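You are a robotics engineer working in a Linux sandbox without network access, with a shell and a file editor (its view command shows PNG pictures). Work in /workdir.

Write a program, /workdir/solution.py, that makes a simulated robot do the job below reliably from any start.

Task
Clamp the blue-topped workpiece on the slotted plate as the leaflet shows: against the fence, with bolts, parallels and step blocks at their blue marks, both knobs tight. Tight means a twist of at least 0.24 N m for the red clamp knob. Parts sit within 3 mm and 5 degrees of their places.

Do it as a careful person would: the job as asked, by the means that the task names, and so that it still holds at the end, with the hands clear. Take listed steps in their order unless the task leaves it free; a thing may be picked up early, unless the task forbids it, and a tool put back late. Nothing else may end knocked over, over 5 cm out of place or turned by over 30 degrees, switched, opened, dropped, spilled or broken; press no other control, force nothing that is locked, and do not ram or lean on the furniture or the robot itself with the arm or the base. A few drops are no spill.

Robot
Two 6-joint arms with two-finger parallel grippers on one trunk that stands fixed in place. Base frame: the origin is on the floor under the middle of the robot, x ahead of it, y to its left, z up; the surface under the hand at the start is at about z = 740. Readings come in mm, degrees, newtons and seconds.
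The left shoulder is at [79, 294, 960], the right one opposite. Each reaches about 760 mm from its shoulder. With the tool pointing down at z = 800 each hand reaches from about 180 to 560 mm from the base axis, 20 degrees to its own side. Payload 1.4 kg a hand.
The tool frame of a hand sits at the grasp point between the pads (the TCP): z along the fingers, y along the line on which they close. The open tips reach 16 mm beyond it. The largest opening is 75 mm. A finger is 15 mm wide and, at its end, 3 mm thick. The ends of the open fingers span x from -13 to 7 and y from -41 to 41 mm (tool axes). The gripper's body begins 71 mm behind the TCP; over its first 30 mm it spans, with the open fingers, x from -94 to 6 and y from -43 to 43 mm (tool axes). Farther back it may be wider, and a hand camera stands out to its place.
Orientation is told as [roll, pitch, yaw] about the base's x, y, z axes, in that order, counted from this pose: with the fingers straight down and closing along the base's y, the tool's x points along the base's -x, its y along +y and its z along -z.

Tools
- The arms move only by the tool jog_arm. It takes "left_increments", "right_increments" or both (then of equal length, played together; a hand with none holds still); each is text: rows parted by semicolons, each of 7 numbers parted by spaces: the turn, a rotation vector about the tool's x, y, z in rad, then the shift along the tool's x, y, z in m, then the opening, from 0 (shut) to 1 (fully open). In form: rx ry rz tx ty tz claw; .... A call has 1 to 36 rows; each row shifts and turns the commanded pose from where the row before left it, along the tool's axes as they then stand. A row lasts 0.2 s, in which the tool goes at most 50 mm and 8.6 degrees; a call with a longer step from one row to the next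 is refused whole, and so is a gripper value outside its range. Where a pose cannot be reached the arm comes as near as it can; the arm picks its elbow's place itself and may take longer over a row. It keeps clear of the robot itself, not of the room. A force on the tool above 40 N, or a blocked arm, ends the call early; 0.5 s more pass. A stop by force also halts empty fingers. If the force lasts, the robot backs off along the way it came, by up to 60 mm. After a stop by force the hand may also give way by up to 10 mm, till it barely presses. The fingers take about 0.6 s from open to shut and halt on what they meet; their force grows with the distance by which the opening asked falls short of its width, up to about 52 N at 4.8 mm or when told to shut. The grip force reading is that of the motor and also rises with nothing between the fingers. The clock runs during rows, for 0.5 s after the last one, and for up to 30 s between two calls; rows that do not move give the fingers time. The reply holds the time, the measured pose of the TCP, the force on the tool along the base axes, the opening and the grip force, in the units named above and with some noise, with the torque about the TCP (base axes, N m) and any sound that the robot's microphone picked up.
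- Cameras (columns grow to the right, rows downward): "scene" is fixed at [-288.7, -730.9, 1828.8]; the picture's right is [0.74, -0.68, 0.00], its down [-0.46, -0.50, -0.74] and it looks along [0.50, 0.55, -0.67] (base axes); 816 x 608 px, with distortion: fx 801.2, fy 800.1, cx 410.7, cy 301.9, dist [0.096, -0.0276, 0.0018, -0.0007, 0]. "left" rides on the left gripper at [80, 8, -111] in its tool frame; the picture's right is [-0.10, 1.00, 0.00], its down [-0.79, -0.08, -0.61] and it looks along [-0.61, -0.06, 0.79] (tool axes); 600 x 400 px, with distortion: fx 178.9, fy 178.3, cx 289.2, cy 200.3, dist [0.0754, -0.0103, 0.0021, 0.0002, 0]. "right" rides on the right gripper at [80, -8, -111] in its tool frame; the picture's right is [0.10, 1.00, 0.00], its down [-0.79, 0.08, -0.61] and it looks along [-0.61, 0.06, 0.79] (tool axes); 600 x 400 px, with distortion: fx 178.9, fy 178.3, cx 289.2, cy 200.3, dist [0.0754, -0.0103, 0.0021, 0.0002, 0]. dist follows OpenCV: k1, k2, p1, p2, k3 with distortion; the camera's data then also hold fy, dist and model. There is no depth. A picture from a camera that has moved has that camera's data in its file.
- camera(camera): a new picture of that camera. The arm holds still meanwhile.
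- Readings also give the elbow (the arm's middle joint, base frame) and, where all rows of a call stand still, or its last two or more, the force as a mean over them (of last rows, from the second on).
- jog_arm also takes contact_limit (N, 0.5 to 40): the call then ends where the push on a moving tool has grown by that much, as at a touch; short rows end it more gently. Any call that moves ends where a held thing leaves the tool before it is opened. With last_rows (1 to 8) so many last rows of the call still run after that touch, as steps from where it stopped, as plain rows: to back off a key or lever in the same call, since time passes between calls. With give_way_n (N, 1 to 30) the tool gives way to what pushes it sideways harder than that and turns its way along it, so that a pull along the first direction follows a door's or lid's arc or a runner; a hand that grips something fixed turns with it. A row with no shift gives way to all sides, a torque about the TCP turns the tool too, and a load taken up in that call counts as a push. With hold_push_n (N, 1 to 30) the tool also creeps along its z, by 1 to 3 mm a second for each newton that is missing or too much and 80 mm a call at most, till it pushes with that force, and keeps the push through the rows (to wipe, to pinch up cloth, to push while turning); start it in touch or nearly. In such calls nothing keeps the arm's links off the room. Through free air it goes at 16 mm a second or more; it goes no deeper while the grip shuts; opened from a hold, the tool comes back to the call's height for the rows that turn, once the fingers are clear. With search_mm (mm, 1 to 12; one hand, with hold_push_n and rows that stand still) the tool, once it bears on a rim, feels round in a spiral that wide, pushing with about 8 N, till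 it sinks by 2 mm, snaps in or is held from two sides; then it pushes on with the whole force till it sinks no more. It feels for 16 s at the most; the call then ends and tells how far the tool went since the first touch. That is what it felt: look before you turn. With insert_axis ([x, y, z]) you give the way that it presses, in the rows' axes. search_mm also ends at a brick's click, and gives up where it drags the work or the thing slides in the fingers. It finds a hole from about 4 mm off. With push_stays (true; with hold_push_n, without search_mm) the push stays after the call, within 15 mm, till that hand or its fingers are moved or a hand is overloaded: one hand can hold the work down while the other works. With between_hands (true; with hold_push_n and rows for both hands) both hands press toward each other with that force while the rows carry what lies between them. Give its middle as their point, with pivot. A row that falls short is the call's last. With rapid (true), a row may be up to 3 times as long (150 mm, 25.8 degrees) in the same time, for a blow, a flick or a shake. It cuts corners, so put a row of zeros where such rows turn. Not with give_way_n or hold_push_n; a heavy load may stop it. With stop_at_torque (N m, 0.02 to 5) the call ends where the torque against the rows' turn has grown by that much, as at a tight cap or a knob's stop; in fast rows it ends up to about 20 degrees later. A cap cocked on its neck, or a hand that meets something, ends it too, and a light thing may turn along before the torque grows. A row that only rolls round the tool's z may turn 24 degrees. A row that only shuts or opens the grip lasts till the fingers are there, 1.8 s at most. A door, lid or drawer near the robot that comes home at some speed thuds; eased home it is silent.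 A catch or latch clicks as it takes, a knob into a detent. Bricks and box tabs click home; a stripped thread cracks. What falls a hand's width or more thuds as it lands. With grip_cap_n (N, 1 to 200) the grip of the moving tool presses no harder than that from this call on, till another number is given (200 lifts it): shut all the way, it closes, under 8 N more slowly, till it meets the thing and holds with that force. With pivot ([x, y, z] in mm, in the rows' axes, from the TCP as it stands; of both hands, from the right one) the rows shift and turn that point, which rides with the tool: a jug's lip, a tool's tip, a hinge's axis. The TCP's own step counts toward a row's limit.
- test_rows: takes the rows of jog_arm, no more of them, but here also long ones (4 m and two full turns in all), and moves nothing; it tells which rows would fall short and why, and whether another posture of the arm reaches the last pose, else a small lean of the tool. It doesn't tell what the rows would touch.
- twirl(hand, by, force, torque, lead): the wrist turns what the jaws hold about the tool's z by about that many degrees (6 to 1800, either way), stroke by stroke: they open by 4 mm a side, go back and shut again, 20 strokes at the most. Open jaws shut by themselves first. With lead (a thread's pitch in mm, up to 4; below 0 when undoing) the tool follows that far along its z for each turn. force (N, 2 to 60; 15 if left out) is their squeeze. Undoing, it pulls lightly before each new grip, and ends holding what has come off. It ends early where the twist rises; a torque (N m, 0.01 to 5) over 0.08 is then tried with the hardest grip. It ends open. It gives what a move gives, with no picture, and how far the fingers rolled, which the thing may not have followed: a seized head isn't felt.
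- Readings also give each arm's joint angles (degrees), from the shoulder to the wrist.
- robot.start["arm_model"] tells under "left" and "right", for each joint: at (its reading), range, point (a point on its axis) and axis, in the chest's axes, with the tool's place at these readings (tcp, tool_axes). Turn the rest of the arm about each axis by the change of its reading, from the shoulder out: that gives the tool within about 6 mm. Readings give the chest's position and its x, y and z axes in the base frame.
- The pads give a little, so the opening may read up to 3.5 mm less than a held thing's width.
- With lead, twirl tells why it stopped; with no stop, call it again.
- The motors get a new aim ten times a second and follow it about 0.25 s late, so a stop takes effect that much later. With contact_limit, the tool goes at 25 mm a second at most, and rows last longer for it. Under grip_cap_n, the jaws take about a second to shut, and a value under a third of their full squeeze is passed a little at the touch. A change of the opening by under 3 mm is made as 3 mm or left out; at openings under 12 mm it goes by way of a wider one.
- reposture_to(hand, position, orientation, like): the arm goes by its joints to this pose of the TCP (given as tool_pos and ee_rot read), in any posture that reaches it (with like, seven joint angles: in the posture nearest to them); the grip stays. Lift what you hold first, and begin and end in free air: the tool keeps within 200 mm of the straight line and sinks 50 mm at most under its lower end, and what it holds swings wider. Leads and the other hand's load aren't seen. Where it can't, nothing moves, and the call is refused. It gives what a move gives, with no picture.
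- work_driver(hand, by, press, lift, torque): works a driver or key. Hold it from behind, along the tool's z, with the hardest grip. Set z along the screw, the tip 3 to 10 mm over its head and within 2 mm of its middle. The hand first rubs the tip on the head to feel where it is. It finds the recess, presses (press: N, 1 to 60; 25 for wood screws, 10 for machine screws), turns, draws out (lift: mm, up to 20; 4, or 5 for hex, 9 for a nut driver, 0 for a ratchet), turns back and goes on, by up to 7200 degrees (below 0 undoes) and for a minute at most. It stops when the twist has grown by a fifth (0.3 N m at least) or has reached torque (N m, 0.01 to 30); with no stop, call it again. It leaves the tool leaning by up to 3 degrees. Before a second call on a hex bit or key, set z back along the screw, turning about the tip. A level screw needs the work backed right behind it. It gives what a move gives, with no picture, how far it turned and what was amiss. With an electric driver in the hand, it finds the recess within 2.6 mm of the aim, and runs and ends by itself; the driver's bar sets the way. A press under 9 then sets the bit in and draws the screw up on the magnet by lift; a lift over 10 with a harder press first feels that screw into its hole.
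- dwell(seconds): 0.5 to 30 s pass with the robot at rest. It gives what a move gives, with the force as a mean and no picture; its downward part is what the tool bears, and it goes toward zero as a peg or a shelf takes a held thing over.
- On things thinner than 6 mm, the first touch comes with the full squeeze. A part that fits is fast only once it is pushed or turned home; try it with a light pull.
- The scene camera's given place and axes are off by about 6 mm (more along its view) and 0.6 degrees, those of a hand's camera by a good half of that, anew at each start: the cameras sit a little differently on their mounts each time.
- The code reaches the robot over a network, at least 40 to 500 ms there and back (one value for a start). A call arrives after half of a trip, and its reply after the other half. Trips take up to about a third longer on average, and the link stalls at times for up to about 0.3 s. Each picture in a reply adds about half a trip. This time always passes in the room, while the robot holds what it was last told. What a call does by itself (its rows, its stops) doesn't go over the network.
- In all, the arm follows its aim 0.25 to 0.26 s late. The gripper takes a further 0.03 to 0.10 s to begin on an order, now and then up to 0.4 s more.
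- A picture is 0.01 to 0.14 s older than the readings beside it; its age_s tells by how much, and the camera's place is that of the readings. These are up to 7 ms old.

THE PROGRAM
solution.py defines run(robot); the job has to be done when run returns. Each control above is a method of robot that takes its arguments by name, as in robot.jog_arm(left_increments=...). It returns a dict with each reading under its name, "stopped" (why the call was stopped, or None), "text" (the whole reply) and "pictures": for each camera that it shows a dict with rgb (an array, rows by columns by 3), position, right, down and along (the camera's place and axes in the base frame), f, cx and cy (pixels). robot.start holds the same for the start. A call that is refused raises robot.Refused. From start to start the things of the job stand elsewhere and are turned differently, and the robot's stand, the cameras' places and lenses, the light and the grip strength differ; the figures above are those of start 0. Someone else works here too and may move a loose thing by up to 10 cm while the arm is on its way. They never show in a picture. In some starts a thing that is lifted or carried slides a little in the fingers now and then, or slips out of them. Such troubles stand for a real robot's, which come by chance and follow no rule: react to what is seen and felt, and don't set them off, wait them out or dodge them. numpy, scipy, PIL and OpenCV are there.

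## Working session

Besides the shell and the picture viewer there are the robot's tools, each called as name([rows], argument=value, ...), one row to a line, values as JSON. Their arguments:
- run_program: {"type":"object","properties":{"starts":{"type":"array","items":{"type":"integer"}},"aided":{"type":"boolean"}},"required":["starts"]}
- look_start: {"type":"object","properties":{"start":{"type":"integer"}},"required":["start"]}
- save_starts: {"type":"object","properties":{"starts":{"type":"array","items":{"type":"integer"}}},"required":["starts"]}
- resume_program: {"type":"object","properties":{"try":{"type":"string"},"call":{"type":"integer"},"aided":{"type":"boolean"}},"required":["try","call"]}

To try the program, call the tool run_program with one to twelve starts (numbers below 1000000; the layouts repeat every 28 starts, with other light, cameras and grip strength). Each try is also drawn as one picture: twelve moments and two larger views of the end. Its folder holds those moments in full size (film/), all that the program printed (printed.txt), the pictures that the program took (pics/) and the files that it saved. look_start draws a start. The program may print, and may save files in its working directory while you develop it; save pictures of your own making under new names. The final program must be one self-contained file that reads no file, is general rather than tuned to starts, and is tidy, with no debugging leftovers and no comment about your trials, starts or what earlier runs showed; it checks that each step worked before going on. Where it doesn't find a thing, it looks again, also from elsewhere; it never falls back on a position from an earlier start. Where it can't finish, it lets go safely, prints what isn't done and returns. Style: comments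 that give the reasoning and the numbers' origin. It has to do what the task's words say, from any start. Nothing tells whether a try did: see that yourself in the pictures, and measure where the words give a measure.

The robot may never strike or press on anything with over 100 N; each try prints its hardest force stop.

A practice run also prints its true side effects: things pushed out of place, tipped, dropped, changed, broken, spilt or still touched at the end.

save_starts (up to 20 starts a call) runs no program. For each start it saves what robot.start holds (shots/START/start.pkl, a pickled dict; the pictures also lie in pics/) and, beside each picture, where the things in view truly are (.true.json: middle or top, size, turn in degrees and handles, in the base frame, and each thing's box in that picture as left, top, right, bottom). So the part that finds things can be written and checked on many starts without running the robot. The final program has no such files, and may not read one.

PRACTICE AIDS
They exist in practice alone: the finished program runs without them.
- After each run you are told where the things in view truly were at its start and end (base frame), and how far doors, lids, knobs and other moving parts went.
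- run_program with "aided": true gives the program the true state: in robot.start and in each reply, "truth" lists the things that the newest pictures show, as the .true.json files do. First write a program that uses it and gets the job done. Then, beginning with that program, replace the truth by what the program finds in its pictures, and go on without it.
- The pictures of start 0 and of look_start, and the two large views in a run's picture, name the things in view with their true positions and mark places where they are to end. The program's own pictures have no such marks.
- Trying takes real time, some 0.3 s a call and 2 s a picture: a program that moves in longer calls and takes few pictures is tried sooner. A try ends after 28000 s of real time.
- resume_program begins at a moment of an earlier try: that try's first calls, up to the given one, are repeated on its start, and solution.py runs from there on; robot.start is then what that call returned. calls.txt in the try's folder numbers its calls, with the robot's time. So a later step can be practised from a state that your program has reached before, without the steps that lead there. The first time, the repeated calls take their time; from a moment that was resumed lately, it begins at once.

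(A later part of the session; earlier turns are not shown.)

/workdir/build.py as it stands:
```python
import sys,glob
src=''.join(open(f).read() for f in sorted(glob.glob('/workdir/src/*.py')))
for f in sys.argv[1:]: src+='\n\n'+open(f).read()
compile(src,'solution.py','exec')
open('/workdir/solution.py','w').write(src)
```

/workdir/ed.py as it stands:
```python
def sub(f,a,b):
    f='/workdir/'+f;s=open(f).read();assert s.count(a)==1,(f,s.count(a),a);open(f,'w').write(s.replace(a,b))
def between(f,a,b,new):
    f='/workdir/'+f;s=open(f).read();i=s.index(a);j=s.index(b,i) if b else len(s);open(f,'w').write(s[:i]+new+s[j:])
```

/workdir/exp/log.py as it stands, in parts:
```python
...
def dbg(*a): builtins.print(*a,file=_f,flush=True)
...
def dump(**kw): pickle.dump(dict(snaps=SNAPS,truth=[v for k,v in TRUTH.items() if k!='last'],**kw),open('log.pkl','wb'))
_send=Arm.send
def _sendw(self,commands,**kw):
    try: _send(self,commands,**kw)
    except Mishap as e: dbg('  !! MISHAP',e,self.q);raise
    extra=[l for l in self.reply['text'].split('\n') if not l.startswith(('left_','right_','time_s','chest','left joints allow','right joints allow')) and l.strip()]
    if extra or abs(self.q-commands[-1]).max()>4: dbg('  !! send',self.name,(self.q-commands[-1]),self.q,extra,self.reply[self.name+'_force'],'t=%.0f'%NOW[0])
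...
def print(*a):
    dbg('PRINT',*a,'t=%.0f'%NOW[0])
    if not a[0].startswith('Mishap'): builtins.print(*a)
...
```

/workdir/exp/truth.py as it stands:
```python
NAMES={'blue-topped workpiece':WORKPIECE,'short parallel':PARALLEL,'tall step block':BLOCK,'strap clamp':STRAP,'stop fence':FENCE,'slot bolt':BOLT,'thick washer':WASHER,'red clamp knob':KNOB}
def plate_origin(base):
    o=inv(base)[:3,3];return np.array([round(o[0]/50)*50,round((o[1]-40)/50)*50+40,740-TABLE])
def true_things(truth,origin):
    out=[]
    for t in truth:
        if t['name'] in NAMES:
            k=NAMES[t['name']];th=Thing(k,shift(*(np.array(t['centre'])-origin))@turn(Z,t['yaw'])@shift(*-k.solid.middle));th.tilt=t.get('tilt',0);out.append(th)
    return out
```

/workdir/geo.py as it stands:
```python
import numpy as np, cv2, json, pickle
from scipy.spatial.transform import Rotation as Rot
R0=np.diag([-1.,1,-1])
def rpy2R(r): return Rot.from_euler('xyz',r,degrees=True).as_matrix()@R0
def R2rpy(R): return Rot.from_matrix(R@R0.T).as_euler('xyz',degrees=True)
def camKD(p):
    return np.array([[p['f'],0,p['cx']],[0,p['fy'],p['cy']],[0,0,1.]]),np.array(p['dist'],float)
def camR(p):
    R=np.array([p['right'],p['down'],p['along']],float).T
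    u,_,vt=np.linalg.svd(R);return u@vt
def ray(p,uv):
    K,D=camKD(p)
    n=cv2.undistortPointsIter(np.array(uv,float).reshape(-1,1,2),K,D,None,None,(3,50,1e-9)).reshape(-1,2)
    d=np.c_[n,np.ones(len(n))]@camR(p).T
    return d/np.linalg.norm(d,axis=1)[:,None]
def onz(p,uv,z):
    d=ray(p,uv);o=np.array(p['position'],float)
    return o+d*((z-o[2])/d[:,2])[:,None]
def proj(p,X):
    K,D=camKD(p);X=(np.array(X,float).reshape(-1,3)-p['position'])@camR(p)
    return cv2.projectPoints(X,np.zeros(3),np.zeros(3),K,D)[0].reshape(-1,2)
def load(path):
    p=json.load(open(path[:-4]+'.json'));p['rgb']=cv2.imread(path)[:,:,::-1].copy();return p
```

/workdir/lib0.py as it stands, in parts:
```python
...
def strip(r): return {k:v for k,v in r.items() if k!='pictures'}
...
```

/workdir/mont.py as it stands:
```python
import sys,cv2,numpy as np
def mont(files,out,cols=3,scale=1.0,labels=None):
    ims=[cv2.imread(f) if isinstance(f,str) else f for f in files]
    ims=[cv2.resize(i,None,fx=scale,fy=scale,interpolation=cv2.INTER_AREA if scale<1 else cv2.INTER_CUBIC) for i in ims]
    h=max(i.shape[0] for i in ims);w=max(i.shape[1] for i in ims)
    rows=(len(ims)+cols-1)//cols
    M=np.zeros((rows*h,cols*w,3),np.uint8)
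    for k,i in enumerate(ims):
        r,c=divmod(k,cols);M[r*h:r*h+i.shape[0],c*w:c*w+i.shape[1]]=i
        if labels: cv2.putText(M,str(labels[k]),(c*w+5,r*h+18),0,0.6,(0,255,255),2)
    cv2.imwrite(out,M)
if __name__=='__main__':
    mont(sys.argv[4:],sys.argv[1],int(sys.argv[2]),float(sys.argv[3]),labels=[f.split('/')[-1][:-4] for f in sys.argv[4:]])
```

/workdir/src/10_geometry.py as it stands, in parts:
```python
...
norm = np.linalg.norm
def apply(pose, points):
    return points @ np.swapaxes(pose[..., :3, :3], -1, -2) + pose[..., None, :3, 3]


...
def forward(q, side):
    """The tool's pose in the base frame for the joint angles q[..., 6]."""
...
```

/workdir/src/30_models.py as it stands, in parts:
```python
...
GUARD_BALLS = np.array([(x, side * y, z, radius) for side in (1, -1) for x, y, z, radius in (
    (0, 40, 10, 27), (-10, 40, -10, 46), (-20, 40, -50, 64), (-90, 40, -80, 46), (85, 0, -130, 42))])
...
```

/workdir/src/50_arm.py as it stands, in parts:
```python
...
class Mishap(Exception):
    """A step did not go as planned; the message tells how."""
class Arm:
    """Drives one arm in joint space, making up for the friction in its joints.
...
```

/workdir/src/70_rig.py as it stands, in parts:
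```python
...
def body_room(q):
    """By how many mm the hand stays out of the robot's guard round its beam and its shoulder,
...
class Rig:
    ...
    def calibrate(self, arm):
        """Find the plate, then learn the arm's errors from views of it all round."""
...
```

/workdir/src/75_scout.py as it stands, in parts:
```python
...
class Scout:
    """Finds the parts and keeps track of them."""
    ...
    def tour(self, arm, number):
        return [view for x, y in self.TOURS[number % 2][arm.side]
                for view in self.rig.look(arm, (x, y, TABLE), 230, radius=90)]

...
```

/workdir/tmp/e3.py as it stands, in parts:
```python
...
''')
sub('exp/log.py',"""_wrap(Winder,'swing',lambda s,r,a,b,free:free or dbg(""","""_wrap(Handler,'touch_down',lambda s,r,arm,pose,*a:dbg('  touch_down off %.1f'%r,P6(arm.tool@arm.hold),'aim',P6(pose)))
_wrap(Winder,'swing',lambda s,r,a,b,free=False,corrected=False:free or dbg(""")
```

```bash
cd /workdir && cat src/85_handler.py src/87_winder.py
```

```text
# ---------------------------------------------------------------- handling parts

def in_slot(kind, pose):
    """Whether a bolt's head is under the lips of the middle slot."""
    x, y, z = pose[:3, 3]
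    return kind is BOLT and abs(x) < 8 and abs(y) < LAND_END + 10 and z < SLOT_FLOOR + 6


class Handler:
    """Takes parts up and sets them down, and checks each move in the hand's camera."""

    PAD_MIDDLE = np.array([0, 0, 8.0])
    HELD = 0.2  # the share of its outline that a held part shows at least
    # Where a part catches on a rim, it is tried at these offsets (mm) along and across the
    # camera's line of sight; along it, the picture tells least.
    OFFSETS = [(0, 0), (0, 0), (1, 0), (-1, 0), (0, 0.8), (0, -0.8), (2, 0), (-2, 0)]

    def __init__(self, rig, scout):
        self.rig, self.scout, self.bench = rig, scout, rig.bench

    def track(self, thing, arm, sideways=2.0, height=0.3):
        """Renew a thing's pose from where the hand is; Mishap if it has gone."""
        view, kind = self.rig.snap(arm), thing.kind
        sighting = Sighting([view], kind, thing.pose, flat_doubt(thing.pose, sideways, 2, height),
                            self.bench.solids([thing]))
        if sighting.fit.count < 15:
            return  # it is out of sight, so the fingers will have to tell
        # A part scores 0.6 even in a poor picture, and bare table next to nothing.
        if sighting.contrast + sighting.fit.support < max(0.55 - 0.1 * len(thing.not_at), 0.3):
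            thing.not_at.append(thing.pose)
            raise Mishap(f"a {kind.name} is not where it was expected")
        thing.pose = thing.last_known = sighting.pose

    def fit_load(self, arm, view, slide, sideways):
        """Fit the load in a picture. Its weight may have drawn it down by about `slide`."""
        down = np.r_[-arm.tool[Z, :3] * [1, 0, 1], 0, 0, 0]
        spread = np.c_[np.diag([sideways, 0.4, 0.5, 1, 1 + slide / 4, 1.5]), slide * down]
        pad = shift(*self.PAD_MIDDLE)
        basis = jacobian(lambda x: pad @ twist(spread @ x) @ inv(pad) @ arm.hold, np.zeros(7))
        return Fit([view], arm.load.kind.solid, arm.tool @ arm.hold, basis, self.bench.solids())

    def see_load(self, arm, fresh=False):
        """Check how the load sits in the fingers; returns whether it has slid.

        One picture tells little about depth, so a hold that still fits is left as it is.
        """
        view, kind = self.rig.snap(arm), arm.load.kind
        fit, loose = self.fit_load(arm, view, 0, 0.7), self.fit_load(arm, view, 3, 2 if fresh else 0.7)
        if loose.support * loose.count > 1.12 * fit.support * fit.count + 4:
            fit = loose
        if fit.support < self.HELD:
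            raise Mishap(f"a {kind.name} does not sit in the fingers as it should")
        gap = untwist(inv(arm.tool @ arm.hold) @ fit.pose)
        slid = gap @ fit.information @ gap > 25
        if fresh or slid:
            arm.hold = inv(arm.tool) @ fit.pose
        return slid

    def feel_load(self, arm, pose, doubt):
        """The load bears on what would carry it at `pose`. With its height known to within
        `doubt`, one picture tells its place, and so the hold, much better."""
        kind, view = arm.load.kind, self.rig.snap(arm)
        guess = arm.tool @ arm.hold
        ray = kind.middle(guess) - view.eye
        error = kind.solid.lowest(pose) - kind.solid.lowest(guess)
        guess = shift(*ray / ray[Z] * (error - np.clip(error, -doubt, doubt))) @ guess
        fit = Fit([view], kind.solid, guess, flat_doubt(guess, 1.5, 1, 0.15, 0.4), self.bench.solids())
        if fit.support > self.HELD:
            arm.hold = inv(arm.tool) @ fit.pose

    def headroom(self, arm, tool, relief):
        """How far the hand and its load must rise from `tool` to clear all that lies round."""
        heights = np.arange(20, 90, 5)
        tools = raised(tool, heights)
        clear = self.rig.room(arm, relief, tools, 8) >= 12
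        reach = np.isfinite(comfort(arm.joints(tools), 2))
        return heights[reach & clear].min(initial=heights[reach].max(initial=35))

    def opening_for(self, thing, tool, width):
        """The opening that leaves the fingers most room, inside and outside."""
        skin = apply(inv(tool) @ thing.pose, thing.kind.skin)
        width = 2 * abs(skin[on_finger(skin, 1), Y]).max(initial=width / 2)
        openings = np.minimum(width + np.array([6, 8, 10, 13, 16]), MAX_OPENING)
        outside = self.bench.relief([thing]).hand_room(np.repeat(tool[None], 5, 0), openings, 0.3)
        return openings[np.minimum(outside + 1, (openings - width) / 2).argmax()]

    def straddle(self, thing, move):
        """Bring the open fingers down on both sides of a thing; returns the tool's aim."""
        arm, kind = move.arm, thing.kind
        grasp = inv(thing.pose) @ move.start @ inv(move.hold)  # the tool's pose in the part's frame
        tool = thing.pose @ grasp
        arm.grip(self.opening_for(thing, tool, move.width))
        height = self.headroom(arm, tool, self.bench.relief(floor=CRUISE))
        self.rig.travel(arm, arm.joints(raised(tool, height)))
        self.track(thing, arm)
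        # The last look is taken with the fingertips just above the part.
        tip = apply(tool, np.array([[0, 0, FINGER_TIP]]))[0, Z]
        above = np.clip(apply(thing.pose, kind.solid.corners)[:, Z].max() + 6 - tip, 10, height)
        arm.line(raised(thing.pose @ grasp, above), 8)
        self.track(thing, arm)
        tool = thing.pose @ grasp
        sideways = np.clip((arm.opening - move.width) / 6, 0.7, 1.3)
        arm.settle(raised(tool, above), [sideways, sideways, 3, 1.5, 1.5, 1.5], self.PAD_MIDDLE)
        arm.line(raised(tool, 1), 5, free=False)
        slack = np.array([1.2, 1.2, 0.7, 1.5, 1.5, 1.5]) + stretch(arm.q) * np.array([0.6, 0.6, 1.5, 0, 0, 0])
        arm.settle(tool, slack, self.PAD_MIDDLE)
        if (short := -arm.miss(tool, self.PAD_MIDDLE)[Z]) > 2:
            arm.sink(self.PAD_MIDDLE, short - 2, 2)
        if arm.miss(tool, self.PAD_MIDDLE)[Z] < -2.5:
            raise arm.fail(f"the fingers did not get down round a {kind.name}")
        return tool

    def close(self, thing, move):
        move.arm.grip(0)
        if not -4.5 < move.arm.opening - move.width < 2.5:
            raise move.arm.fail(f"the fingers missed a {thing.kind.name}")

    def grasp(self, thing, move):
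        arm, tool = move.arm, self.straddle(thing, move)
        # Closing squares the part to the pads and centres it; along them it stays where it was.
        slip = untwist(inv(arm.tool) @ tool) * [1, 0, 1, 0, 1, 0]
        self.close(thing, move)
        arm.load, arm.hold, arm.width = thing, twist(slip) @ move.hold, move.width
        thing.pose = None

    def lift(self, arm):
        """Go up until the hand and its load are clear: straight, if the arm can."""
        height = self.headroom(arm, arm.tool, self.bench.relief(floor=CRUISE))
        if joint_room(arm.joints(raised(arm.tool, np.linspace(0, height, 6)))).min() > 0.5:
            arm.line(raised(arm.tool, height), 7, free=False)
        else:
            arm.sink(self.PAD_MIDDLE, -height, 0)

    def carry(self, arm, pose):
        """Bring the load to a clear height over a pose."""
        for _ in range(3):
            tool = pose @ inv(arm.hold)
            if np.isinf(comfort(arm.joints(tool), 2)):
                raise Mishap(f"the {arm.name} arm cannot bring a {arm.load.kind.name} there")
            self.rig.travel(arm, arm.joints(raised(tool, self.headroom(arm, tool, self.bench.relief()))))
            if not self.see_load(arm):
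                break
        if self.bench.relief().hand_room((pose @ inv(arm.hold))[None], arm.opening + 6, -0.5) < 0:
            raise Mishap(f"a {arm.load.kind.name} has slid too far in the fingers")

    def height(self, arm, pose):
        """How far the load is above a pose."""
        return (arm.tool @ arm.hold - pose)[Z, 3]

    def approach(self, arm, pose, least, most, slack=0.4, lean=1.0):
        """Line the load up above a pose, then let it sink to between `least` and `most` below it.

        A plain move ends up to 3 mm off, so it aims higher than the trims, which must not let
        the load touch either.
        """
        arm.line(arm.up_the_arc(pose @ inv(arm.hold), arm.hold[:3, 3], 6), 6)
        if (height := self.height(arm, pose)) < 2.5:
            arm.sink(arm.hold[:3, 3], height - 2.5, -2)
        for leeway in (1, 1.4, 1.8):
            self.see_load(arm)
            point, tool = arm.hold[:3, 3], pose @ inv(arm.hold)
            hover, sideways = arm.up_the_arc(tool, point, 4.3), leeway * slack
            if arm.settle(hover, [sideways, sideways, 2.2, lean, lean, leeway], point, on_arc=True):
                break
        arm.sink(point, self.height(arm, pose) + least, most - least)

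    def push(self, arm, pose):
        """Press the load straight towards a pose; returns by how much it stays short.

        The arm is so soft that 10 mm make only 2 N sideways and 5 N downward.
        """
        tool = pose @ inv(arm.hold)
        arm.line(tool, 3, free=False)
        return arm.miss(tool, arm.hold[:3, 3])[:3]

    def insert(self, arm, mouth, depth):
        """Lower the load by `depth` into its hole or onto its bolt, which it meets at `mouth`."""
        self.carry(arm, mouth)
        sight = unit(arm.tool @ arm.model.mount()[:, 2] * [1, 1, 0, 0])[:3]
        for offset in np.array(self.OFFSETS) @ [sight, np.cross([0, 0, 1], sight)]:
            pose = shift(*offset) @ mouth
            self.approach(arm, pose, 1.5, 3.5)
            # Sinking on aslant would jam it; now that it is guided, a straight push will do.
            self.push(arm, raised(pose, -8))
            if self.height(arm, pose) < -2:
                self.push(arm, raised(pose, -depth - 4))
                if self.height(arm, pose) < -0.6 * depth:
                    return
            self.feel_load(arm, mouth, 1)
        raise arm.fail(f"a {arm.load.kind.name} would not go in")

    def lower(self, arm, pose):
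        """Press the load lightly down to a pose, and check that it has got there."""
        for press in (3, 7):
            self.push(arm, raised(pose, -press))
            if self.height(arm, pose) < 3:
                return
        raise arm.fail(f"a {arm.load.kind.name} does not go all the way down")

    def touch_down(self, arm, pose, slack):
        """Stand the load, which is above it, on a flat support; returns how far off it lands."""
        self.approach(arm, pose, -1, 4, slack, 1.8)
        if self.height(arm, pose) > 4.5:  # all it might meet is 9 mm high or more
            raise arm.fail(f"a {arm.load.kind.name} met something before it was down")
        self.feel_load(arm, pose, 0)
        return norm((arm.tool @ arm.hold - pose)[:2, 3])

    def put(self, arm, pose):
        """Stand the load at a pose, lifting it again as long as it lands too far off."""
        for allowed in (0.9, 1.1, 1.3, 1.5):
            if self.touch_down(arm, pose, 0.5) < allowed:
                return

    def let_go(self, arm, pose):
        """Let go of the load, which then rests at about `pose`, and lift the hand off it."""
        arm.relax()
        thing = arm.load
        thing.pose = arm.tool @ arm.hold
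        arm.grip(self.opening_for(thing, arm.tool, arm.width))
        arm.load = None
        thing.pose = thing.last_known = shift(*(thing.pose - pose)[:2, 3]) @ pose
        self.lift(arm)

    def release(self, arm, pose):
        """Let go of the load and see where it has come to rest."""
        thing = arm.load
        self.let_go(arm, pose)
        self.track(thing, arm, 1.5, 0.15)

    def fetch(self, thing, target):
        """Take a thing in a grasp that suits the stop that `target()` makes; returns the move."""
        for _ in range(6):
            self.scout.locate(thing)
            stop = target()
            move = plan(self.rig, thing, stop)
            self.grasp(thing, move)
            self.lift(move.arm)
            self.see_load(move.arm, fresh=True)
            if move.target is stop:
                return move
            self.carry(move.arm, move.end)
            self.touch_down(move.arm, move.end, 1.5)
            self.release(move.arm, move.end)
        raise Mishap(f"a {thing.kind.name} could not be brought into a fit grasp")

    def set_aside(self, arm):
        """Put the load down on a free spot of the table, however it sits in the fingers."""
        thing, relief = arm.load, self.bench.relief()
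        self.lift(arm)
        spots = table_spots(self.rig, thing.kind, arm.tool[:3, 3])
        poses = np.array([shift(*spot) @ turn(Z, heading) @ rest @ same for spot in spots
                          for heading in range(0, 360, 30) for rest in thing.kind.rests
                          for same in thing.kind.symmetry])
        tools = poses @ inv(arm.hold)
        cost = comfort(arm.joints(tools)) + 6 * tools[:, Z, Z] - poses[:, Z, Z]
        best = np.argsort(cost)[:min(60, np.isfinite(cost).sum())]
        if not len(best):
            raise Mishap(f"there is nowhere to put a {thing.kind.name} down")
        # If it has slid up between the fingers, it must be let go just above the table.
        gaps = np.arange(0, 40, 2)
        room = np.array([relief.hand_room(raised(tools[best], gap), arm.opening + 6) for gap in gaps])
        lowest = np.where(room.max(0) > 1, gaps[(room > 1).argmax(0)], 99)
        choice = (cost[best] + lowest).argmin()
        tool = raised(tools[best[choice]], lowest[choice])
        self.rig.travel(arm, arm.joints(raised(tool, self.headroom(arm, tool, relief))))
        self.rig.snap(arm)
        arm.line(raised(tool, -1), 5, free=False)
        self.let_go(arm, poses[best[choice]])

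    def recover(self):
        """After a mishap: empty the hands safely and take them clear."""
        for arm in self.rig.arms:
            if arm.load:
                arm.grip(0)
                pose = arm.tool @ arm.hold
                if arm.opening < 2.5:
                    arm.load.pose = arm.load.last_known = pose  # the search begins where it fell
                    arm.load = None
                elif in_slot(arm.load.kind, pose):
                    self.let_go(arm, pose)
                else:
                    self.set_aside(arm)
            elif arm.claw == 0:
                arm.grip(arm.opening + 10)
            if abs(arm.q - PARKED).max() > 10:
                self.lift(arm)

    def withdraw(self):
        """End with empty hands, well clear of the work."""
        for _ in range(3):
            with contextlib.suppress(Mishap):
                self.recover()
                for arm in self.rig.arms:
                    self.rig.travel(arm, PARKED)
                return


# ---------------------------------------------------------------- winding a knob tight

class Winder:
    """Turns a knob stroke by stroke about the place where it has to end.

    The tool's z lies beside the wrist's axis and is read some degrees wrong, so the strokes are
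    made with the whole, calibrated arm. A grip that closes along the slot also draws the loose
    bolt back to its mark.
    """

    # In N m over the free-running reading. The first is half as much again as is asked for; a
    # weak grip slips on the lobes before that, and then a lasting twist of the second will do.
    TIGHT, FIRM = 0.37, 0.28
    OPENING = 48.0  # the lobes span 32 mm
    PITCH = 1.25
    MOST_TURNS = 12  # five take up the play; many more mean that something is wrong

    def __init__(self, handler, knob, goal):
        self.handler, self.knob, self.axis = handler, knob, goal[:3, 3]
        seated = raised(goal, 1.5) @ turn(Z, heading_of(knob.pose))
        relief, options = handler.bench.relief([knob]), []
        for stroke in (180, 135, 90, 45):  # the lobes repeat every 45 degrees
            moves = [about(self.axis, turn(Z, -angle)) for angle in range(45, stroke + 1, 45)]
            for closing, toll in ((Y, 0), (None, 1.5)):
                stop = Stop(handler.rig, KNOB, seated @ KNOB.symmetry, relief, moves, 15, toll, closing)
                move = Move(stop, stop)
                options.append((move.cost + 300 / stroke, stroke, move))
        _, self.stroke, self.move = min(options, key=lambda option: option[0])
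        self.arm, self.home = self.move.feasible().arm, self.move.start @ inv(self.move.hold)
        self.idle = {}  # for each angle of the stroke the least torque: the arm's own friction
        # Friction leads the hand astray by up to 4 mm, and the loose bolt with it, but much the
        # same way in each stroke. So each stroke corrects the next.
        self.marks = np.arange(0, self.stroke + 1, 22.5)
        self.corrections = np.zeros((3, len(self.marks)))
        self.step, self.firm_steps = 22.5, 0

    def tool(self, angle):
        return about(self.axis, turn(Z, -angle)) @ self.home

    def swing(self, start, end, free=False, corrected=False):
        angles = np.linspace(start, end, int(np.ceil(abs(end - start) / 7.5)) + 1)[1:]
        tools = self.tool(angles)
        tools[:, :3, 3] += corrected * np.array([np.interp(angles, self.marks, row)
                                                 for row in self.corrections]).T
        self.arm.follow(self.arm.joints(tools), 40, free)

    def twist_felt(self, angle):
        torque = self.arm.reply[self.arm.name + "_wrist_torque"][Z]
        mark = np.ceil(angle / 45)
        self.idle[mark] = min(self.idle.get(mark, 0.15), max(torque, 0.06))
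        return torque - self.idle[mark]

    def wind(self):
        """One stroke; returns whether the knob is tight."""
        angle = 0
        while angle < self.stroke:
            step = min(self.step, self.stroke - angle)
            self.swing(angle, angle + step, corrected=True)
            angle += step
            felt = self.twist_felt(angle)
            self.firm_steps += felt > self.FIRM
            if felt > self.TIGHT or self.firm_steps > 9:
                return True
            if felt > 0.2:  # it grows by about 0.15 N m in 45 degrees
                self.step = 15
            miss = self.arm.miss(self.tool(angle), Handler.PAD_MIDDLE)[:3]
            self.corrections[:, self.marks == angle] += 0.5 * miss[:, None]
            self.corrections = self.corrections.clip(-4, 4)
        return False

    def let_go(self, turned):
        knob, arm = self.knob, self.arm
        height = max(knob.pose[Z, 3] - self.PITCH * turned / 360, self.axis[Z])
        knob.pose = shift(*self.axis[:2], height) @ turn(Z, heading_of(arm.tool @ self.move.hold))
        arm.relax()
        arm.grip(self.OPENING)

    def tighten(self, back):
        """Wind the knob tight, after undoing it by `back` degrees."""
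        handler, arm, knob = self.handler, self.arm, self.knob
        handler.straddle(knob, self.move)
        for _ in range(back // self.stroke):
            self.swing(0, self.stroke, free=True)
            handler.close(knob, self.move)
            self.swing(self.stroke, 0)
            self.let_go(-self.stroke)
        for _ in range(self.MOST_TURNS * 360 // self.stroke):
            arm.settle(self.home, [0.9, 0.7, 2, 1.5, 1.5, 3], handler.PAD_MIDDLE)
            handler.close(knob, self.move)
            tight = self.wind()
            self.let_go(self.stroke)
            if tight:
                break
            self.swing(self.stroke, 0, free=True)
            arm.synchronise()
            handler.rig.snap(arm)
        else:
            raise Mishap("a knob does not get tight")
        handler.lift(arm)
        handler.scout.review([knob], height=1.5)
```

```bash
cd /workdir && python - <<'E'
from ed import *
sub('exp/log.py',"except Mishap as e: dbg('  !! MISHAP',e,self.q);raise","except Mishap as e: dbg('  !! MISHAP',e,self.q,'from',_from,'to',commands[-1],_last[0]);raise")
sub('exp/log.py',"    try: _send(self,commands,**kw)\n","    _from=self.command.copy()\n    try: _send(self,commands,**kw)\n")
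sub('exp/log.py',"_send=Arm.send\n","_send=Arm.send;_last=['']\n_halt=Arm.halt\ndef _haltw(self,m):\n    _last[0]=[l for l in self.reply['text'].split('\\n') if not l.startswith(('left_','right_','time_s','chest')) and l.strip()];dbg('  !! HALT',m,self.q,_last[0]);return _halt(self,m)\nArm.halt=_haltw\n")
E
cat > exp/stop_cal.py <<'E'
def _only(self):
    self.rig.calibrate(self.rig.arms[0]);raise Mishap('dev stop')
Scout.survey=_only
E
python build.py exp/truth.py exp/log.py exp/stop_cal.py
```

```text
(no output)
```

run_program(starts=[33], aided=true)

```text
start 33: the program ran to its end; ended at 41 s after 28 calls; force stops 0; side effects: none; picture: runs/036_start33/film.png
truly, at the start (base frame, mm): stop fence middle [550.0, -355.0, 759.0], turned 161.0 degrees; blue-topped workpiece middle [354.0, 234.0, 750.0], turned 146.0 degrees; slot bolt middle [610.0, -238.0, 787.0], turned -90.0 degrees; short parallel middle [383.0, 123.0, 748.0], turned -63.0 degrees; tall step block middle [607.0, 135.0, 762.0], turned -7.0 degrees; strap clamp middle [537.0, 219.0, 745.0], turned -118.0 degrees; thick washer middle [460.0, -238.0, 759.0], turned -90.0 degrees; slot bolt middle [610.0, -306.0, 787.0], turned -90.0 degrees; short parallel middle [463.0, 219.0, 748.0], turned -20.0 degrees; tall step block middle [662.0, 191.0, 762.0], turned 60.0 degrees; strap clamp middle [602.0, 268.0, 745.0], turned -80.0 degrees; thick washer middle [460.0, -306.0, 759.0], turned -90.0 degrees; red clamp knob middle [358.0, -146.0, 750.0], turned -98.0 degrees; red clamp knob middle [378.0, -267.0, 758.0], turned 37.0 degrees; float bowl middle [260.0, 665.0, 766.0], turned 0.0 degrees; red sealing washer middle [330.0, 665.0, 758.0], turned 0.0 degrees
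truly, at the end (base frame, mm): stop fence middle [550.0, -355.0, 759.0], turned 161.0 degrees; blue-topped workpiece middle [354.0, 234.0, 750.0], turned 146.0 degrees; slot bolt middle [610.0, -238.0, 787.0], turned -90.0 degrees; short parallel middle [383.0, 123.0, 748.0], turned -63.0 degrees; tall step block middle [607.0, 135.0, 762.0], turned -7.0 degrees; strap clamp middle [537.0, 219.0, 745.0], turned -118.0 degrees; thick washer middle [460.0, -238.0, 759.0], turned -90.0 degrees; slot bolt middle [610.0, -306.0, 787.0], turned -90.0 degrees; short parallel middle [463.0, 219.0, 748.0], turned -20.0 degrees; tall step block middle [662.0, 191.0, 762.0], turned 60.0 degrees; strap clamp middle [602.0, 268.0, 745.0], turned -80.0 degrees; thick washer middle [460.0, -306.0, 759.0], turned -90.0 degrees; red clamp knob middle [358.0, -146.0, 750.0], turned -98.0 degrees; red clamp knob middle [378.0, -267.0, 758.0], turned 37.0 degrees; short gib strip middle [373.0, -536.0, 751.0], turned 0.0 degrees; bearing cap middle [430.0, -405.0, 746.0], turned 0.0 degrees
Stopping: dev stop.
Not done: bolt not placed, bolt not placed, fence not placed, parallel not placed, parallel not placed, workpiece not placed, step block not placed, step block not placed, strap not placed, strap not placed, washer not placed, washer not placed, knob not placed, knob not placed.
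```

```bash
cd /workdir && cat runs/036_start33/dbg.txt | cut -c1-700; python - <<'E'
from dev import *
L=pickle.load(open('runs/035_start33/log.pkl','rb'))
np.set_printoptions(precision=1,suppress=True,linewidth=200)
print(L['q'][:,:14]); print(L['sync'][-4:])
L=pickle.load(open('runs/036_start33/log.pkl','rb'))
print(L['q'][:,:14])
E
```

```text
     grip 25.0 -> 24.8
     grip 75.0 -> 74.5
    snap 3 l t=10 plate n=830 s=0.83 [ 51.6  -3.9 -13.9  -0.6   4.7   0.3]
    snap 4 l t=14 plate n=944 s=0.91 [ 1.3  0.8  0.2 -0.   0.  -0. ]
    snap 5 l t=18 plate n=878 s=0.92 [ 0.6 -0.6  0.4 -0.   0.1  0.1]
    snap 6 l t=21 plate n=779 s=0.87 [-0.5 -1.3 -0.6 -0.   0.1 -0.2]
    snap 7 l t=26 plate n=873 s=0.91 [ 0.8  0.7 -0.9  0.1 -0.   0.1]
    snap 8 l t=31 plate n=919 s=0.90 [ 0.  -0.1  0.8  0.   0.   0.1]
PRINT Stopping: dev stop. t=31
PRINT Not done: bolt not placed, bolt not placed, fence not placed, parallel not placed, parallel not placed, workpiece not placed, step block not placed, step block not placed, strap not placed, strap not placed, washer not placed, washer not placed, knob not placed, knob not placed. t=41
[[  2.8  -1.  -35.2  -0.6 100.4  74.7  90.4 -30.4 -34.9   0.4  99.7  75.2  90.6 -30. ]
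 [  5.9   1.   28.6  19.5  85.7  75.5  89.6  28.8  28.7  18.5  87.1  74.6  89.7  28.7]
 [  8.3   1.   28.6  19.5  85.7  75.5  89.6  28.8  28.7  19.1  85.9  75.4  89.7  28.7]
 [ 10.1   1.   28.6  19.5  85.7  75.5  89.6  28.8  28.7  19.1  85.9  75.4  89.7  28.7]
 [ 13.4   1.   38.5  48.5  47.8  62.3 106.   35.   38.1  47.5  48.9  62.5 105.3  34.6]
 [ 16.8   1.   34.6  41.9  61.9  48.   89.5   3.9  34.9  42.6  61.9  48.1  90.    4.3]
 [ 20.    1.   31.3  48.3  56.9  51.2  73.1 -25.1  31.5  47.5  57.2  51.   73.7 -24.6]
 [ 25.3   1.   22.6  60.   40.6  77.   95.4  53.1  22.8  59.1  41.4  76.7  94.9  52.7]
 [ 29.6   1.   37.4  38.   82.9  23.  102.1  17.5  37.4  39.4  81.6  23.9 101.9  18.1]
 [ 38.8   1.   61.7  26.8 103.6  57.2  95.6 -57.6  61.6  27.7 103.9  57.1  95.6 -57.6]
 [ 43.5   1.  -35.2  -0.6  99.6  75.3  89.6 -29.6 -34.9   0.1 100.1  74.9  89.9 -29.9]
 [ 45.6  -1.  -35.2  -0.9 100.6  74.6  89.1 -30.3 -35.1  -0.  100.1  75.   89.6 -30.1]]
[[ 30.5   1.   37.4  38.   82.9  23.  102.1  17.5  37.4  39.4  81.6  23.9 101.9  18.1  37.3  39.1  82.3  23.7 101.9  18. ]
 [ 37.    1.   61.8  29.7 105.7  52.8  95.6 -57.6  61.8  29.7 105.7  52.8  95.6 -57.6  61.8  29.7 105.8  52.9  95.6 -57.6]
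 [ 44.4   1.  -35.2  -0.6  99.6  75.3  89.6 -29.6 -34.9   0.1 100.1  74.9  89.9 -29.9 -34.9   0.  100.   75.   89.8 -29.9]
 [ 46.5  -1.  -35.2  -0.9 100.6  74.6  89.1 -30.3 -35.1  -0.  100.1  75.   89.6 -30.1 -35.1  -0.  100.1  75.   89.6 -30.1]]
[[  2.8  -1.  -35.2  -0.6 100.4  74.7  90.4 -30.4 -35.    0.1  99.8  75.1  90.6 -30.2]
 [  5.9   1.   28.6  19.5  85.7  75.5  89.6  28.8  28.7  18.5  87.2  74.6  89.7  28.7]
 [  8.3   1.   28.6  19.5  85.7  75.5  89.6  28.8  28.7  19.   86.2  75.2  89.7  28.7]
 [  9.9   1.   28.6  19.5  85.7  75.5  89.6  28.8  28.7  19.   86.2  75.2  89.7  28.7]
 [ 13.3   1.   38.5  48.4  47.9  62.3 106.   35.   38.2  47.8  48.5  62.7 105.8  34.6]
 [ 16.6   1.   34.5  41.6  62.2  47.8  89.2   3.9  34.8  42.5  61.7  48.4  89.5   4.5]
 [ 19.9   1.   31.3  48.1  57.4  50.7  73.1 -25.2  31.4  47.2  58.1  50.4  73.7 -24.6]
 [ 25.2   1.   22.7  60.1  40.5  77.   95.4  53.   22.9  59.4  40.7  77.   95.2  52.5]
 [ 29.7   1.   37.5  37.8  83.3  22.7 101.8  17.5  37.3  38.9  82.9  23.1 101.5  18.1]
 [ 32.7   1.   37.5  36.3  80.4  26.9 101.8  17.5  37.3  37.4  80.6  26.9 101.5  18. ]
 [ 38.    1.  -35.2  -0.8 100.5  75.1  89.5 -30.5 -34.8  -0.3  99.8  75.   89.9 -30.2]
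 [ 40.1  -1.  -35.1  -0.7 100.5  74.6  89.1 -29.7 -35.   -0.1 100.1  75.   89.6 -29.8]]
```

```bash
cd /workdir && cat > exp/stop_cal.py <<'E'
def _only(self):
    self.rig.calibrate(self.rig.arms[0]);self.tour(self.rig.arms[0],0);raise Mishap('dev stop')
Scout.survey=_only
E
python build.py exp/truth.py exp/log.py exp/stop_cal.py
```

```text
(no output)
```

run_program(starts=[33], aided=true)

```text
start 33: the program ran to its end; ended at 66 s after 43 calls; force stops 0; side effects: none; picture: runs/037_start33/film.png
truly, at the start (base frame, mm): stop fence middle [550.0, -355.0, 759.0], turned 161.0 degrees; blue-topped workpiece middle [354.0, 234.0, 750.0], turned 146.0 degrees; slot bolt middle [610.0, -238.0, 787.0], turned -90.0 degrees; short parallel middle [383.0, 123.0, 748.0], turned -63.0 degrees; tall step block middle [607.0, 135.0, 762.0], turned -7.0 degrees; strap clamp middle [537.0, 219.0, 745.0], turned -118.0 degrees; thick washer middle [460.0, -238.0, 759.0], turned -90.0 degrees; slot bolt middle [610.0, -306.0, 787.0], turned -90.0 degrees; short parallel middle [463.0, 219.0, 748.0], turned -20.0 degrees; tall step block middle [662.0, 191.0, 762.0], turned 60.0 degrees; strap clamp middle [602.0, 268.0, 745.0], turned -80.0 degrees; thick washer middle [460.0, -306.0, 759.0], turned -90.0 degrees; red clamp knob middle [358.0, -146.0, 750.0], turned -98.0 degrees; red clamp knob middle [378.0, -267.0, 758.0], turned 37.0 degrees; float bowl middle [260.0, 665.0, 766.0], turned 0.0 degrees; red sealing washer middle [330.0, 665.0, 758.0], turned 0.0 degrees
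truly, at the end (base frame, mm): stop fence middle [550.0, -355.0, 759.0], turned 161.0 degrees; blue-topped workpiece middle [354.0, 234.0, 750.0], turned 146.0 degrees; slot bolt middle [610.0, -238.0, 787.0], turned -90.0 degrees; short parallel middle [383.0, 123.0, 748.0], turned -63.0 degrees; tall step block middle [607.0, 135.0, 762.0], turned -7.0 degrees; strap clamp middle [537.0, 219.0, 745.0], turned -118.0 degrees; thick washer middle [460.0, -238.0, 759.0], turned -90.0 degrees; slot bolt middle [610.0, -306.0, 787.0], turned -90.0 degrees; short parallel middle [463.0, 219.0, 748.0], turned -20.0 degrees; tall step block middle [662.0, 191.0, 762.0], turned 60.0 degrees; strap clamp middle [602.0, 268.0, 745.0], turned -80.0 degrees; thick washer middle [460.0, -306.0, 759.0], turned -90.0 degrees; red clamp knob middle [358.0, -146.0, 750.0], turned -98.0 degrees; red clamp knob middle [378.0, -267.0, 758.0], turned 37.0 degrees; short gib strip middle [373.0, -536.0, 751.0], turned 0.0 degrees; bearing cap middle [430.0, -405.0, 746.0], turned 0.0 degrees
Stopping: dev stop.
Not done: bolt not placed, bolt not placed, fence not placed, parallel not placed, parallel not placed, workpiece not placed, step block not placed, step block not placed, strap not placed, strap not placed, washer not placed, washer not placed, knob not placed, knob not placed.
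```

```bash
cd /workdir && cat runs/037_start33/dbg.txt | cut -c1-900
```

```text
     grip 25.0 -> 24.8
     grip 75.0 -> 74.5
    snap 3 l t=10 plate n=830 s=0.83 [ 51.6  -3.9 -13.9  -0.6   4.7   0.3]
    snap 4 l t=14 plate n=951 s=0.91 [ 1.4  0.8  0.1 -0.  -0.   0. ]
    snap 5 l t=18 plate n=876 s=0.92 [ 0.4 -0.6  0.5 -0.   0.1 -0. ]
    snap 6 l t=21 plate n=776 s=0.87 [-0.3 -1.1 -0.4 -0.   0.1 -0.2]
    snap 7 l t=26 plate n=870 s=0.92 [ 0.8  0.6 -0.8  0.1 -0.   0.1]
    snap 8 l t=30 plate n=913 s=0.91 [ 0.6 -0.1  0.8  0.   0.   0.1]
    snap 9 l t=34 plate n=847 s=0.87 [-1.3 -1.5  0.4 -0.2  0.1 -0.2]
    snap 10 l t=38 plate n=158 s=0.98 [-1.7  1.4 -1.4  0.2  0.3  0. ]
    snap 11 l t=46 plate n=0 s=0.00 UNLOCKED
    snap 12 l t=52 plate n=51 s=0.89 UNLOCKED
    snap 13 l t=56 plate n=813 s=0.77 [ 0.8  0.6 -0.   0.1  0.  -0. ]
PRINT Stopping: dev stop. t=56
PRINT Not done: bolt not placed, bolt not placed, fence not placed, parallel not placed, parallel not placed, workpiece not placed, step block not placed, step block not placed, strap not placed, strap not placed, washer not placed, washer not placed, knob not placed, knob not placed. t=66
```

```bash
cd /workdir && cat > solution.py <<'E'
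def run(robot):
    print(robot.start["text"]);print(robot.start["stopped"])
E
```

```text
(no output)
```

resume_program(try="035_start33", call=24)

```text
start 33: the program ran to its end; ended at 36 s after 0 calls; force stops 0; side effects: none; picture: runs/038_start33/film.png
truly, at the start (base frame, mm): stop fence middle [550.0, -355.0, 759.0], turned 161.0 degrees; blue-topped workpiece middle [354.0, 234.0, 750.0], turned 146.0 degrees; slot bolt middle [610.0, -238.0, 787.0], turned -90.0 degrees; short parallel middle [383.0, 123.0, 748.0], turned -63.0 degrees; tall step block middle [607.0, 135.0, 762.0], turned -7.0 degrees; strap clamp middle [537.0, 219.0, 745.0], turned -118.0 degrees; thick washer middle [460.0, -238.0, 759.0], turned -90.0 degrees; slot bolt middle [610.0, -306.0, 787.0], turned -90.0 degrees; short parallel middle [463.0, 219.0, 748.0], turned -20.0 degrees; tall step block middle [662.0, 191.0, 762.0], turned 60.0 degrees; strap clamp middle [602.0, 268.0, 745.0], turned -80.0 degrees; thick washer middle [460.0, -306.0, 759.0], turned -90.0 degrees; red clamp knob middle [358.0, -146.0, 750.0], turned -98.0 degrees; red clamp knob middle [378.0, -267.0, 758.0], turned 37.0 degrees; float bowl middle [260.0, 665.0, 766.0], turned 0.0 degrees; red sealing washer middle [330.0, 665.0, 758.0], turned 0.0 degrees
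truly, at the end (base frame, mm): stop fence middle [550.0, -355.0, 759.0], turned 161.0 degrees; blue-topped workpiece middle [354.0, 234.0, 750.0], turned 146.0 degrees; slot bolt middle [610.0, -238.0, 787.0], turned -90.0 degrees; short parallel middle [383.0, 123.0, 748.0], turned -63.0 degrees; tall step block middle [607.0, 135.0, 762.0], turned -7.0 degrees; strap clamp middle [537.0, 219.0, 745.0], turned -118.0 degrees; thick washer middle [460.0, -238.0, 759.0], turned -90.0 degrees; slot bolt middle [610.0, -306.0, 787.0], turned -90.0 degrees; short parallel middle [463.0, 219.0, 748.0], turned -20.0 degrees; tall step block middle [662.0, 191.0, 762.0], turned 60.0 degrees; strap clamp middle [602.0, 268.0, 745.0], turned -80.0 degrees; thick washer middle [460.0, -306.0, 759.0], turned -90.0 degrees; red clamp knob middle [358.0, -146.0, 750.0], turned -98.0 degrees; red clamp knob middle [378.0, -267.0, 758.0], turned 37.0 degrees; short gib strip middle [373.0, -536.0, 751.0], turned 0.0 degrees; bearing cap middle [430.0, -405.0, 746.0], turned 0.0 degrees
time_s: 35.9
left_tool_pos: [252.8, 53.2, 826.9]
left_ee_rot: [-4.0, 9.1, -120.2]
left_force: [-0.1, -0.6, 1.9]
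left_wrist_torque: [0.05, -0.03, 0.08]
left_grip_width: 74.5
left_gripper_force: 0.1
left_joint angles: [61.8, 29.7, 0.0, 105.7, 52.8, 95.6, -57.6]
left_elbow: [131.2, 166.9, 1189.0]
left hand out of reach, approached as far as the arm can: row 21 (row 21: the arm would meet the robot's body; short by 4.0 mm and 0.0 degrees)
right_tool_pos: [254.7, -465.8, 997.9]
right_ee_rot: [-2.9, -3.8, -4.9]
right_force: [1.7, -0.4, 1.4]
right_wrist_torque: [0.0, 0.05, -0.03]
right_grip_width: 74.9
right_gripper_force: 0.0
right_joint angles: [-35.1, 0.2, 0.0, 99.9, 75.2, 90.6, -30.1]
right_elbow: [77.2, -312.0, 1224.0]
left joints allow a turn about the tool's z of: [60.0, -180.0]
chest position: [0.2, -0.1, 960.1]
chest axes: [[1.0, 0.0, 0.0], [0.0, 1.0, 0.0], [0.0, 0.0, 1.0]]
None
```

```bash
cd /workdir && cat exp/probe.py | head -50; python build.py exp/truth.py exp/log.py; python - <<'E'
from dev import *
q=np.array([61.8,29.7,105.7,52.8,95.6,-57.6])
tool=forward(q,1);print(tool.round(2));balls=apply(tool,GUARD_BALLS[:,:3])
beam = norm((balls[..., ::2] - [140, 850]).clip(0), axis=-1)
print(np.c_[balls,beam-GUARD_BALLS[:,3]].round(1),body_room(q))
E
ls tmp/*.pkl | head -30
```

```text
import pickle
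def run(robot):
    rng=np.random.default_rng(0);out=[]
    for name in('left','right'):
        arm=Arm(robot,name)
        arm.follow([backward(shift(330,arm.side*130,965)@FINGERS_DOWN,arm.side)],34);arm.synchronise()
        poses,pairs=hand_poses(np.arange(-180,180,5),np.arange(-50,70,5))
        n=0
        while n<(900 if name=='left' else 300):
            T=poses[rng.integers(len(poses))].copy();T[:3,3]=rng.uniform([140,-200,745],[330,420,960])*[1,arm.side,1]
            q=backward(T,arm.side)
            if joint_room(q)<3 or q[2]<25: continue
            P=apply(T,BODY_SKIN)
            if P[:,0].min()>190 or BEAM.distance(P).min()<-25: continue
            n+=1
            st=arm.steps([arm.command,q])[0]
            row=' '.join('%.6f'%v for v in[*np.radians(st[3:]),*st[:3]/1000,1])
            try: t=robot.test_rows(**{name+'_increments':row})['text']
            except robot.Refused as e: t='REFUSED '+str(e)
            out.append((arm.side,q,t))
        arm.follow([PARKED],34)
    pickle.dump(out,open('probe.pkl','wb'))
    for o in out[:6]: print(o[2][-300:])
[[  0.5    0.87   0.02 252.71]
 [  0.85  -0.49   0.17  53.2 ]
 [  0.16  -0.07  -0.99 826.9 ]
 [  0.     0.     0.     1.  ]]
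[[287.6  35.3 814.3 120.6]
 [282.3  23.3 832.4  96.3]
 [276.6   7.9 870.2  74.1]
 [241.3 -57.  888.7  62.5]
 [292.4 103.5 968.4 150.9]
 [218.2  74.6 819.8  51.2]
 [212.8  62.6 837.9  26.8]
 [207.1  47.2 875.7   7.9]
 [171.9 -17.7 894.2   8.5]
 [292.4 103.5 968.4 150.9]] 7.883128104513887
tmp/P15.pkl
tmp/bench_017_start44.pkl
tmp/bench_017_start53.pkl
tmp/bench_017_start9.pkl
tmp/cal_007_start13.pkl
tmp/cal_007_start2.pkl
tmp/fing.pkl
tmp/origins.pkl
```

```bash
cd /workdir && ls runs/*/probe.pkl; python - <<'E'
from dev import *
import glob
np.set_printoptions(precision=0,suppress=True,linewidth=200)
for f in glob.glob('runs/*/probe.pkl'):
    D=pickle.load(open(f,'rb'));Q=np.array([d[1] for d in D]);bad=np.array(["body" in d[2] for d in D]);R=body_room(Q)
    print(f,len(D),bad.sum())
    for lo,hi in((-99,-20),(-20,-10),(-10,-5),(-5,0),(0,5),(5,10),(10,20),(20,40),(40,999)):
        m=(R>=lo)&(R<hi);print(lo,hi,m.sum(),bad[m].sum())
    for i in np.where(bad&(R>-3))[0]:
        T=forward(Q[i],1);print(Q[i],T[:3,3],'%.0f'%R[i],apply(T,GUARD_BALLS[:,:3])[[3,8]].ravel(),D[i][2][-160:].replace('\n',' ')[:110])
E
```

```text
runs/034_start26/probe.pkl
runs/034_start26/probe.pkl 1200 380
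-99 -20 321 287
-20 -10 106 69
-10 -5 53 17
-5 0 59 7
0 5 53 0
5 10 60 0
10 20 91 0
20 40 194 0
40 999 263 0
[ 62.  43.  93.  52. 114. 108.] [273. -32. 777.] -1 [279.  30. 888. 335. -27. 888.] rt by 15.0 mm and 3.0 degrees; no clear posture reaches the last pose from here; it does with the tool turned 
[ 57.  17. 112.  51.  85.  82.] [183.   3. 868.] -1 [254.  80. 940. 288.   8. 940.] hort by 7.0 mm and 1.0 degrees; no clear posture reaches the last pose from here; it does with the tool turned
[57. 42. 87. 57. 66. 75.] [186. -88. 841.] -1 [281. -11. 876. 308. -86. 876.] ort by 6.0 mm and 1.0 degrees; no clear posture reaches the last pose from here; it does with the tool turned 
[ 49.  23. 113.  58.  75.  48.] [170.  58. 857.] -1 [282.  98. 901. 282.  18. 901.] ght hand would fall short: row 1 (row 1: the arm would meet the robot's body; short by 6.0 mm and 1.0 degrees;
```

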